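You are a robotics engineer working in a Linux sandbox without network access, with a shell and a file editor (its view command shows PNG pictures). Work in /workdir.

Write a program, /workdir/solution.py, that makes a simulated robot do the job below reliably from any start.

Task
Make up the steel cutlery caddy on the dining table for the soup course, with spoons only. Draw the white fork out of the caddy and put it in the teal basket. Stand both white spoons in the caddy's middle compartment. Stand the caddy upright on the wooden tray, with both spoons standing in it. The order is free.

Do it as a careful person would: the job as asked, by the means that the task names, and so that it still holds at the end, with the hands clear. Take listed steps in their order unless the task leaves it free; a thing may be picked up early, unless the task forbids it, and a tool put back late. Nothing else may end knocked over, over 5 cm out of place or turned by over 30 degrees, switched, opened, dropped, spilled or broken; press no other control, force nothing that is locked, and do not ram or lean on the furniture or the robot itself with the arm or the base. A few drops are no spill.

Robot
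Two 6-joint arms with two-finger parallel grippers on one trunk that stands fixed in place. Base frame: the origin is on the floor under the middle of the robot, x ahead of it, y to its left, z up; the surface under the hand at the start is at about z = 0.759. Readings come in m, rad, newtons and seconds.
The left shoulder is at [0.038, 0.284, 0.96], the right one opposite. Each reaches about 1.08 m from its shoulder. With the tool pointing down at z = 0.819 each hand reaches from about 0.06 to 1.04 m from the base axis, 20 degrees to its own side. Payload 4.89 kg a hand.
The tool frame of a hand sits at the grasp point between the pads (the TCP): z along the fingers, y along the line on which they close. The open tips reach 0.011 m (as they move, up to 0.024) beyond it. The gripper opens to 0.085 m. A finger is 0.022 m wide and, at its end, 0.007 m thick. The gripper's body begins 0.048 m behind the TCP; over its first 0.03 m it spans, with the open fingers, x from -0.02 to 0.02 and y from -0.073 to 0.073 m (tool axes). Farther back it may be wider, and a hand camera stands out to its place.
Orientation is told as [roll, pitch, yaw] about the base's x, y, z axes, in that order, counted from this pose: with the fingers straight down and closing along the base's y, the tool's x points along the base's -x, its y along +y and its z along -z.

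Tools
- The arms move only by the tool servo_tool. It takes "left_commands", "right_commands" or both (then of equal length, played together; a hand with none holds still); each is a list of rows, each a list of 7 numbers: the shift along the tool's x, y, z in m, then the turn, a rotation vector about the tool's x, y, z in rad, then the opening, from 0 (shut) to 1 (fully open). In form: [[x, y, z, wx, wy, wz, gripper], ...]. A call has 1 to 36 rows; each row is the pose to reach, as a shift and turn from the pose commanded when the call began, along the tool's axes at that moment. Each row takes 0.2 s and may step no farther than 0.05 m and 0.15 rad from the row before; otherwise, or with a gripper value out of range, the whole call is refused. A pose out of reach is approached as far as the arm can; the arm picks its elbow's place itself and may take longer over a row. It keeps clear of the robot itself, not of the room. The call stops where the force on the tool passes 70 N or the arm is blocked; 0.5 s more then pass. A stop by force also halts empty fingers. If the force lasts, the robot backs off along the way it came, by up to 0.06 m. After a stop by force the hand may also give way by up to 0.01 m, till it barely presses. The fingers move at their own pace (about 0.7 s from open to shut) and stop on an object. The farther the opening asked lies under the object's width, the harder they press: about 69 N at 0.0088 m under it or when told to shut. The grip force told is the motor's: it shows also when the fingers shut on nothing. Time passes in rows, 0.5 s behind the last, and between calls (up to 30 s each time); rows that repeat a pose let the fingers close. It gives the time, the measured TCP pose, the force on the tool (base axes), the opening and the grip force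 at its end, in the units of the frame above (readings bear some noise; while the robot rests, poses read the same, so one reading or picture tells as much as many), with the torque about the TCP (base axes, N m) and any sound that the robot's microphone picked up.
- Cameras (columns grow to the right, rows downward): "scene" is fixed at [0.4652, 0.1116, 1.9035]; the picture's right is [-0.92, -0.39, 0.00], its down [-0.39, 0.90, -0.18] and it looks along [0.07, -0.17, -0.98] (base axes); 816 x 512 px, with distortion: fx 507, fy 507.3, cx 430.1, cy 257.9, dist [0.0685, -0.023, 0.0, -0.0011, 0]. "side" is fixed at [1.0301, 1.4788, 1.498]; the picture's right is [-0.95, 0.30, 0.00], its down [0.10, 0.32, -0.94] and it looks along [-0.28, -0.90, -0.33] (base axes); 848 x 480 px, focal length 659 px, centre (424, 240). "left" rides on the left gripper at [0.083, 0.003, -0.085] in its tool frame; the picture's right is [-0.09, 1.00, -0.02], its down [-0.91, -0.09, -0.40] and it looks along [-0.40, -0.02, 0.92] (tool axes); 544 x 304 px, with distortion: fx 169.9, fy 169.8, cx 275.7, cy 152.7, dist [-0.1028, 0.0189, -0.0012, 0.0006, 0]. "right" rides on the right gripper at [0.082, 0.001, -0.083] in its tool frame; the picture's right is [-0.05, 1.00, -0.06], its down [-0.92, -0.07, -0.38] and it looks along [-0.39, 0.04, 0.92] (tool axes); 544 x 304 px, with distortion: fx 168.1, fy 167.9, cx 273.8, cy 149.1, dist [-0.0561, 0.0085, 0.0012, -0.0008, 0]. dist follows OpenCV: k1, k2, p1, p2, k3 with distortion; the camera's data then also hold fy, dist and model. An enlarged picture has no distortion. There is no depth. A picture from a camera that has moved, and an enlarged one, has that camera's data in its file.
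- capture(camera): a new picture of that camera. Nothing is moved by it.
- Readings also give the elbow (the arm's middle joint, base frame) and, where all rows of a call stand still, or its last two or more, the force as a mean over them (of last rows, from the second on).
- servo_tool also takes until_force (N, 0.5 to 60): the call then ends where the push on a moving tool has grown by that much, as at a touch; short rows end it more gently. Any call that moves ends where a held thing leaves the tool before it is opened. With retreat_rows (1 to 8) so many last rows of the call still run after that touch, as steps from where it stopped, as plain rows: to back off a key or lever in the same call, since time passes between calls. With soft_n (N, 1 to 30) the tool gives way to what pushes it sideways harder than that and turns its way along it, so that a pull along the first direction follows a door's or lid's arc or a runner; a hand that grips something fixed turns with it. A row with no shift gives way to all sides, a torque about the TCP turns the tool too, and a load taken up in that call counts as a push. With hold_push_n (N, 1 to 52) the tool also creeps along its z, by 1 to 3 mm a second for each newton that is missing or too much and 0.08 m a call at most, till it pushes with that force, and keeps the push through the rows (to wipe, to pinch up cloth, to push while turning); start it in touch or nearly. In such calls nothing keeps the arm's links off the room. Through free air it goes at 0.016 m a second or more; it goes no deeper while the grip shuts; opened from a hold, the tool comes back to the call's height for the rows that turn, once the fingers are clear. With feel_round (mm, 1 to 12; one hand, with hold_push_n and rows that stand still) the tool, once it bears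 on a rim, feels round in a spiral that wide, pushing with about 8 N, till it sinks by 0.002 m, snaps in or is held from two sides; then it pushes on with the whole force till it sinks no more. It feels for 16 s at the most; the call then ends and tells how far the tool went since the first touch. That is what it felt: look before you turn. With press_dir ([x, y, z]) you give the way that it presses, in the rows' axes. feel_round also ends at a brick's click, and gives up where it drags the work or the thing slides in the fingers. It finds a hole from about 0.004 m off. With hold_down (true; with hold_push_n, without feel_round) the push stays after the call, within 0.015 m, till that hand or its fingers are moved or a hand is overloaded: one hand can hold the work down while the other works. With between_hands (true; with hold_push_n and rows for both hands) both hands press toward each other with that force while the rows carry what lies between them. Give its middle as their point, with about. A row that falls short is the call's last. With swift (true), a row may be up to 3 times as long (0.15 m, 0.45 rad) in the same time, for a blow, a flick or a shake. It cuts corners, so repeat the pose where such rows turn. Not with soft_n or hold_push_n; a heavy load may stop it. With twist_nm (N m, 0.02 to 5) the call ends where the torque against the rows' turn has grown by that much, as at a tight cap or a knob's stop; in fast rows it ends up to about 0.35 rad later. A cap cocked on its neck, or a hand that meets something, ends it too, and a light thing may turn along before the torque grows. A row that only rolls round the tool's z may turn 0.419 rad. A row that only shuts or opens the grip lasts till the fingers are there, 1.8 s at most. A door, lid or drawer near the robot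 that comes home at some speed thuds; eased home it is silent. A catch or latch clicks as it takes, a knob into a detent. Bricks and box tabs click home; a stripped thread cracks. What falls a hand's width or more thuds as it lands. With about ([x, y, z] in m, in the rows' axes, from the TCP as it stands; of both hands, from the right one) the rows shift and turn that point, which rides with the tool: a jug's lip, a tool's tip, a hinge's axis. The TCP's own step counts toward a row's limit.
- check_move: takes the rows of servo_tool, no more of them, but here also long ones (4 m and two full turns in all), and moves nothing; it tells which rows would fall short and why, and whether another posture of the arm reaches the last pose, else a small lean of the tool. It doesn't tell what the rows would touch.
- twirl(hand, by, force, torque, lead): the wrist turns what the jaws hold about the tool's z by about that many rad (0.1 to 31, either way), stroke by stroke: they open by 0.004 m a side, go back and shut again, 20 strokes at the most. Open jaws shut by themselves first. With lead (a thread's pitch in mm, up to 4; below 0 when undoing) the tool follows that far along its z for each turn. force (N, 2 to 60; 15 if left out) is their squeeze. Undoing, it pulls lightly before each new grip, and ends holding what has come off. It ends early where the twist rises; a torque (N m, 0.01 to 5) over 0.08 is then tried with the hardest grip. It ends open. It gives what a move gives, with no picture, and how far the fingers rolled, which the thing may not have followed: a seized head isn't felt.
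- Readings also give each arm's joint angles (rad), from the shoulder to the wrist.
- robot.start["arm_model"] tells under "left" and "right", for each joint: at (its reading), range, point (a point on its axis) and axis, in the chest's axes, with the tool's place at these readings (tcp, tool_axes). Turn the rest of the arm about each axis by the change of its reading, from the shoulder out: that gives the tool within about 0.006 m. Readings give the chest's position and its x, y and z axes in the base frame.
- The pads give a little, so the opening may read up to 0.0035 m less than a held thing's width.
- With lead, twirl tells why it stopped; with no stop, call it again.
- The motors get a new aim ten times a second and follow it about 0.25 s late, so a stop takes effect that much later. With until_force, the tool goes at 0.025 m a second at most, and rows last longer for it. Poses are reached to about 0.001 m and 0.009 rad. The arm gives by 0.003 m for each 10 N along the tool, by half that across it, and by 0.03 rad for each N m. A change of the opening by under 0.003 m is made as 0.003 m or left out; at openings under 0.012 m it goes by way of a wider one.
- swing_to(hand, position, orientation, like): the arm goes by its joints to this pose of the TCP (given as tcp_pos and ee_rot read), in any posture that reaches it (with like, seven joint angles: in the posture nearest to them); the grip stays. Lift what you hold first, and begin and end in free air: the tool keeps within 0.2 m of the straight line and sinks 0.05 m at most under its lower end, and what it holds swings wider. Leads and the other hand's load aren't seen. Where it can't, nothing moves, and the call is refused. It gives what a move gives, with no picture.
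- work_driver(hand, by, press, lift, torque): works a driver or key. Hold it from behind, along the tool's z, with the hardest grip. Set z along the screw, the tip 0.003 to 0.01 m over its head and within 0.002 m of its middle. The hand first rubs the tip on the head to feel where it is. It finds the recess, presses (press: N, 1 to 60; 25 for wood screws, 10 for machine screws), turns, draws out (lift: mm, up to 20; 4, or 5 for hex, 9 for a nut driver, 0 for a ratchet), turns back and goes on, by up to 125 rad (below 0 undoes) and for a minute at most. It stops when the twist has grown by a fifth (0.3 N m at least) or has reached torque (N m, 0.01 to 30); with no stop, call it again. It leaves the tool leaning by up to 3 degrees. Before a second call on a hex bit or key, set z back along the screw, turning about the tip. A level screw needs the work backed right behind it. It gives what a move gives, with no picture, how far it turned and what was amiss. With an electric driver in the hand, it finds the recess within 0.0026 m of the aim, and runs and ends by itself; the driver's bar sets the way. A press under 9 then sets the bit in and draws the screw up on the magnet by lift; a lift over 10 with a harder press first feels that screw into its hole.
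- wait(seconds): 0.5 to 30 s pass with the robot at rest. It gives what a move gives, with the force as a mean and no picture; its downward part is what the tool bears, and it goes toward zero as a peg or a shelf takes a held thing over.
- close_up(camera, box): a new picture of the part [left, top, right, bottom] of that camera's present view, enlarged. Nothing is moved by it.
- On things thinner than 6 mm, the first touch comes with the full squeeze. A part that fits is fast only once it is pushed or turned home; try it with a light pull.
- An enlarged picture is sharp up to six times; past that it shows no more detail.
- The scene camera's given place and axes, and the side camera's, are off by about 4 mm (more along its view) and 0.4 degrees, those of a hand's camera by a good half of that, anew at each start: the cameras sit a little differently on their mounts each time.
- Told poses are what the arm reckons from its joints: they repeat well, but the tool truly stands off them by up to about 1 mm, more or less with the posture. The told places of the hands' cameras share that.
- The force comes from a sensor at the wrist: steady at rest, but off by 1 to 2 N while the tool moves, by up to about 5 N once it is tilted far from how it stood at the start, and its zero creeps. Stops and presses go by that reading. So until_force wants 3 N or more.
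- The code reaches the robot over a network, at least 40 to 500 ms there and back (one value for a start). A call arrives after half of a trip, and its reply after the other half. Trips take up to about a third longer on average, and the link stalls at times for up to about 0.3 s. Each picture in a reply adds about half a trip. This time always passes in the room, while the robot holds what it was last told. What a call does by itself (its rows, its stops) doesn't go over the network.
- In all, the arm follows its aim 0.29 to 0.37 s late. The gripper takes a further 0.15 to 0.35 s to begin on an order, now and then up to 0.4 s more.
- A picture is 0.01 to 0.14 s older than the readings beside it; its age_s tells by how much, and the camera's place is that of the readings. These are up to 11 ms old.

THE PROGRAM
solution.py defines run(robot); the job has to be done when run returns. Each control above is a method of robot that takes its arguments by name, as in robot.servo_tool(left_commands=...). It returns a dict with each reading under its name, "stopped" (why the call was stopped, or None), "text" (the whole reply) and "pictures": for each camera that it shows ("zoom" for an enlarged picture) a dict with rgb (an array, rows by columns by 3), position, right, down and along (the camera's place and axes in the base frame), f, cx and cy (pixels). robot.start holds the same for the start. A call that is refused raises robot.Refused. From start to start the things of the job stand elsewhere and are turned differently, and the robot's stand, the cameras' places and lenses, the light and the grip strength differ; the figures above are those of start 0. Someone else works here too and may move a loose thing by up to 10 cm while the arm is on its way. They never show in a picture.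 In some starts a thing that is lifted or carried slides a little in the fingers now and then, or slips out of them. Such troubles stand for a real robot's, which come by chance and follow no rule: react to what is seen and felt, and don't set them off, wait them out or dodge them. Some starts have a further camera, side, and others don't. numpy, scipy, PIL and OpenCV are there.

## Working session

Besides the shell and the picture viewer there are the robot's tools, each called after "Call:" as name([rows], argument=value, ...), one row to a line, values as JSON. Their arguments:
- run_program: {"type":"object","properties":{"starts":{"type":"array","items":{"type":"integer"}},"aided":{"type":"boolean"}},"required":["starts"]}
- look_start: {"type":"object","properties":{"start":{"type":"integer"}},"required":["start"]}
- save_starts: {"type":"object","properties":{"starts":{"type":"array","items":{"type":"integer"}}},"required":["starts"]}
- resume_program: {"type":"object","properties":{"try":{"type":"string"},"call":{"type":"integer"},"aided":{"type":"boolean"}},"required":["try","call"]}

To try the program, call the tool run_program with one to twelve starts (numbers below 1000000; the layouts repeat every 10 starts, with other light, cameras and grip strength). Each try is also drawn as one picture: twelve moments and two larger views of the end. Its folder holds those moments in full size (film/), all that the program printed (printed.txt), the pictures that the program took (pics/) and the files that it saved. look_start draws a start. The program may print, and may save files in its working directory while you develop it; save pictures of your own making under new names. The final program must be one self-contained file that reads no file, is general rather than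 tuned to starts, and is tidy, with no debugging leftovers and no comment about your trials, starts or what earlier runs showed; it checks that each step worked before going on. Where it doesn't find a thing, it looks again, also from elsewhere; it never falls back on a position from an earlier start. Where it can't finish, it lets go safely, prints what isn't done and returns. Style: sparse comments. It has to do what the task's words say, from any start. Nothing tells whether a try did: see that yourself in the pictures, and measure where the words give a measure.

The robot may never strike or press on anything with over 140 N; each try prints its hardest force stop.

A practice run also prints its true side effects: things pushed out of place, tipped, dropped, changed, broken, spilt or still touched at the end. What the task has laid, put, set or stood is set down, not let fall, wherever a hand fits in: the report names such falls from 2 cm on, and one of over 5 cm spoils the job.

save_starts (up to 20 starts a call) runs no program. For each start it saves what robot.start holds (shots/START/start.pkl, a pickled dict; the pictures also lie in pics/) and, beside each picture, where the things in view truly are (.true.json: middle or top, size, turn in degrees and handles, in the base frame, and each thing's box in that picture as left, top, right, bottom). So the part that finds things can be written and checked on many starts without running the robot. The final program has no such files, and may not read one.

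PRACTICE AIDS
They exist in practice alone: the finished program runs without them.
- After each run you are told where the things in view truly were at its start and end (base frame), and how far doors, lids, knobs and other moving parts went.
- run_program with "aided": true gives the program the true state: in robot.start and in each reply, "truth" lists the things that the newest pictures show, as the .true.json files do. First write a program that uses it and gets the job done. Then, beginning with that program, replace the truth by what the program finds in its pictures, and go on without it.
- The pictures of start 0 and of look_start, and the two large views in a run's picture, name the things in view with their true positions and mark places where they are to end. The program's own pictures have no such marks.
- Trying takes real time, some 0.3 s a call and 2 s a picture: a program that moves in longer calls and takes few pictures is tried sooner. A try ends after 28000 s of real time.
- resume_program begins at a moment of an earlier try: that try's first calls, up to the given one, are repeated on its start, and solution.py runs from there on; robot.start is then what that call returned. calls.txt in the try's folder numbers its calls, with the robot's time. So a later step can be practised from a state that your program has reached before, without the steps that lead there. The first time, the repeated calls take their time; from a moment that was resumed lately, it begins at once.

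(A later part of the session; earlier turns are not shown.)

View /tmp/z.png

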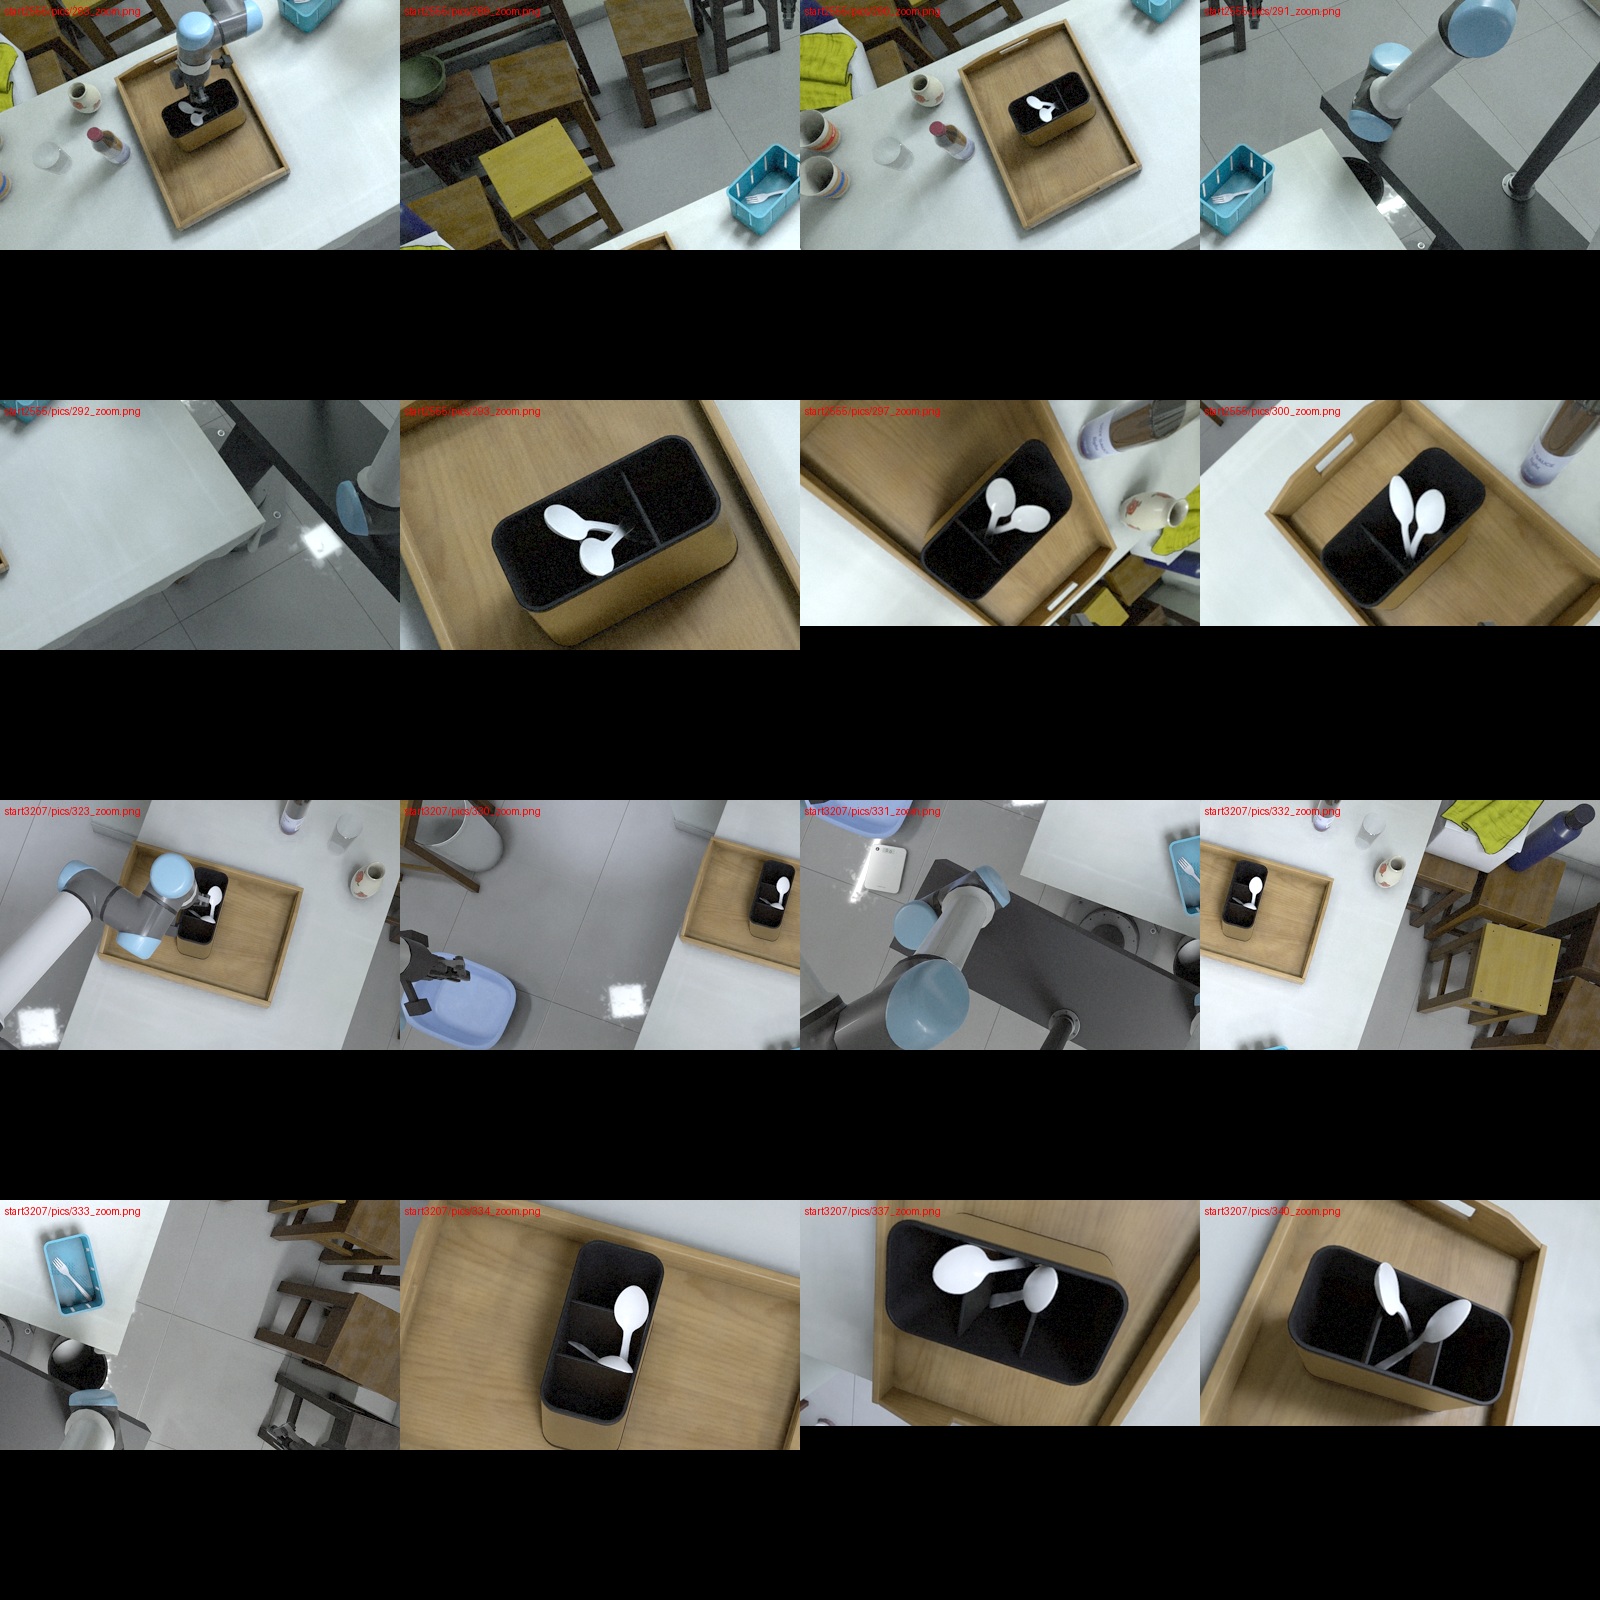

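View /workdir/runs/026_start3207/film.png

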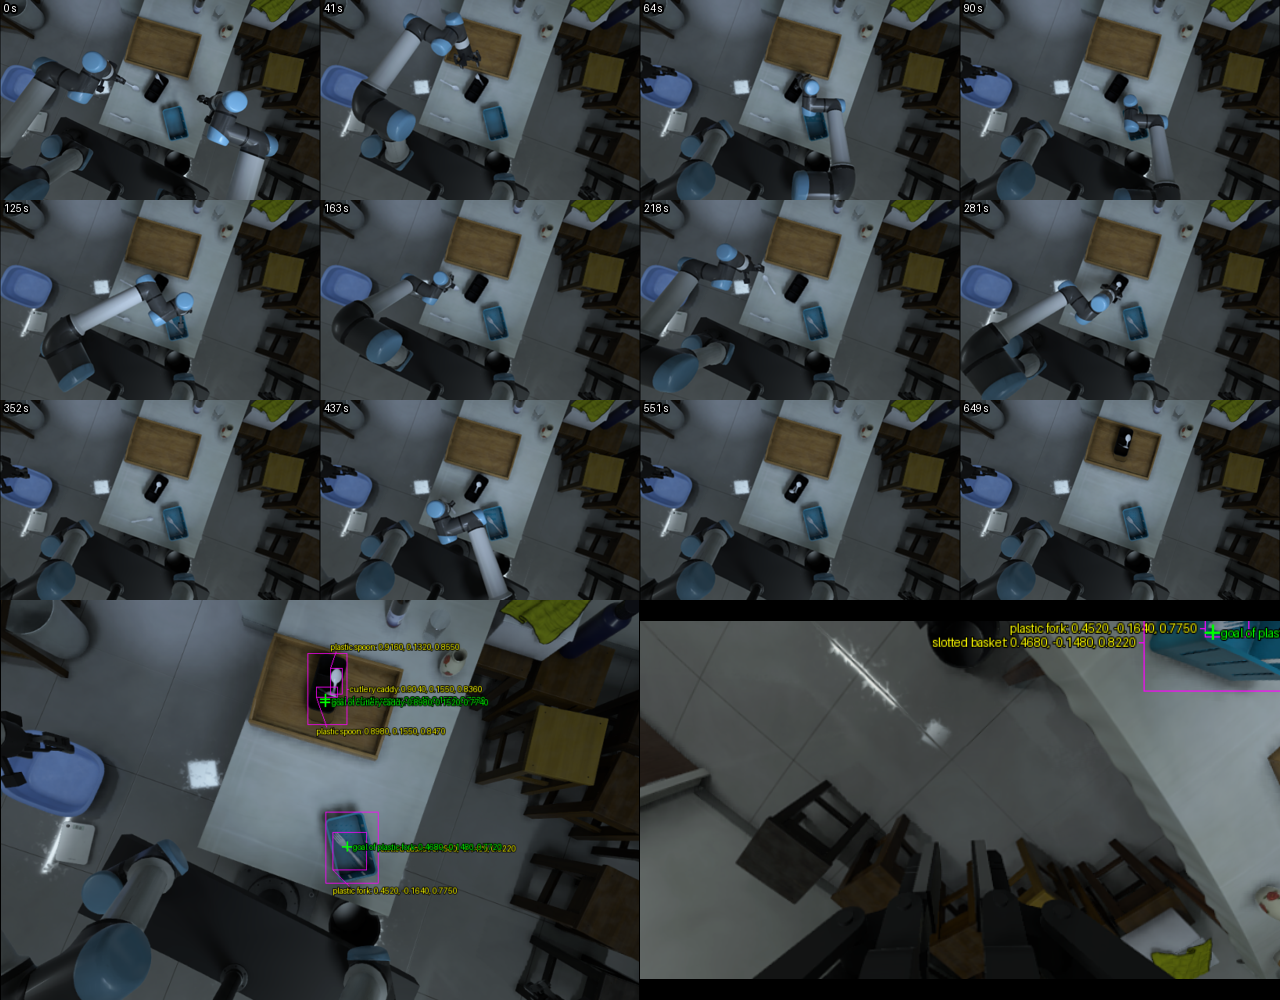

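```bash
cd /workdir && md5sum solution.py runs/025_start180/solution.py runs/026_start3207/solution.py && python3 -m py_compile solution.py && echo compiled; echo '--- imports / file access / debug'; grep -nE '^\s*(import|from) |open\(|imread|imwrite|pickle|np\.(load|save)|truth|DEBUG|dbg|print\(' solution.py; echo '--- comments'; grep -nE '#' solution.py | head -40; echo '--- troubles'; grep -H -v '^Done' runs/025_start*/printed.txt runs/026_start*/printed.txt; echo '--- done count'; grep -l '^Done' runs/025_start*/printed.txt runs/026_start*/printed.txt | wc -l
```

```text
40e07f4a3e9f926fb9a96cee3dc285ed  solution.py
40e07f4a3e9f926fb9a96cee3dc285ed  runs/025_start180/solution.py
40e07f4a3e9f926fb9a96cee3dc285ed  runs/026_start3207/solution.py
compiled
--- imports / file access / debug
2:import functools
3:import heapq
4:import itertools
5:from collections import Counter, namedtuple
7:import cv2
8:import numpy as np
9:from scipy.spatial.transform import Rotation
1204:    def room_to_open(self, arm, opening):
1688:            roomy = self.space(arm.load).room_to_open(arm, PAST_HEAD)
1737:        print(f"No {kind.NAME} is found that a hand can take now.")
1758:                print(f"Looking again: {trouble}.")
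1767:            print(f"The arms stay where they are: {trouble}.")
1780:    print("Not done: " + "; ".join(job.UNDONE[kind] for kind in undone) + "." if undone else "Done.")
--- comments
23:# ---------------------------------------------------------------- geometry
113:# ---------------------------------------------------------------- the things
394:# ---------------------------------------------------------------- pictures
602:# ---------------------------------------------------------------- finding things
863:# ---------------------------------------------------------------- arms
1012:# ---------------------------------------------------------------- grasps, places and ways
1255:# ---------------------------------------------------------------- the job
1272:    # ---- what is where
1294:    # ---- getting about
1358:    # ---- looking
1544:    # ---- moving things
1671:        # Tilting shifts the force reading, so the turn is spread over several calls.
1687:            # A standing piece could stay hanging on the pads by its head.
--- troubles
runs/025_start181/printed.txt:Looking again: the right arm did not get through: stopped in row 6 (right hand): the held thing left the tool; the commanded pose is now the measured one.
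runs/025_start181/printed.txt:Looking again: the spoon can't be set down in its place as it is held.
runs/025_start181/printed.txt:Looking again: the caddy has slipped out of the fingers.
runs/025_start182/printed.txt:Looking again: the spoon has slipped out of the fingers.
runs/025_start185/printed.txt:Looking again: the spoon has slipped out of the fingers.
runs/025_start185/printed.txt:Looking again: the fingers did not close on the spoon as they should.
runs/025_start188/printed.txt:Looking again: the spoon has been moved.
runs/025_start190/printed.txt:Looking again: the spoon has slipped out of the fingers.
runs/025_start190/printed.txt:Looking again: the fingers did not close on the spoon as they should.
runs/026_start2555/printed.txt:Looking again: the right arm did not get through: stopped in row 15 (right hand): the held thing left the tool; the commanded pose is now the measured one.
runs/026_start2555/printed.txt:Looking again: the spoon has slipped out of the fingers.
runs/026_start2999/printed.txt:Looking again: the spoon has been moved.
runs/026_start3207/printed.txt:Looking again: the spoon has slipped out of the fingers.
--- done count
24
```

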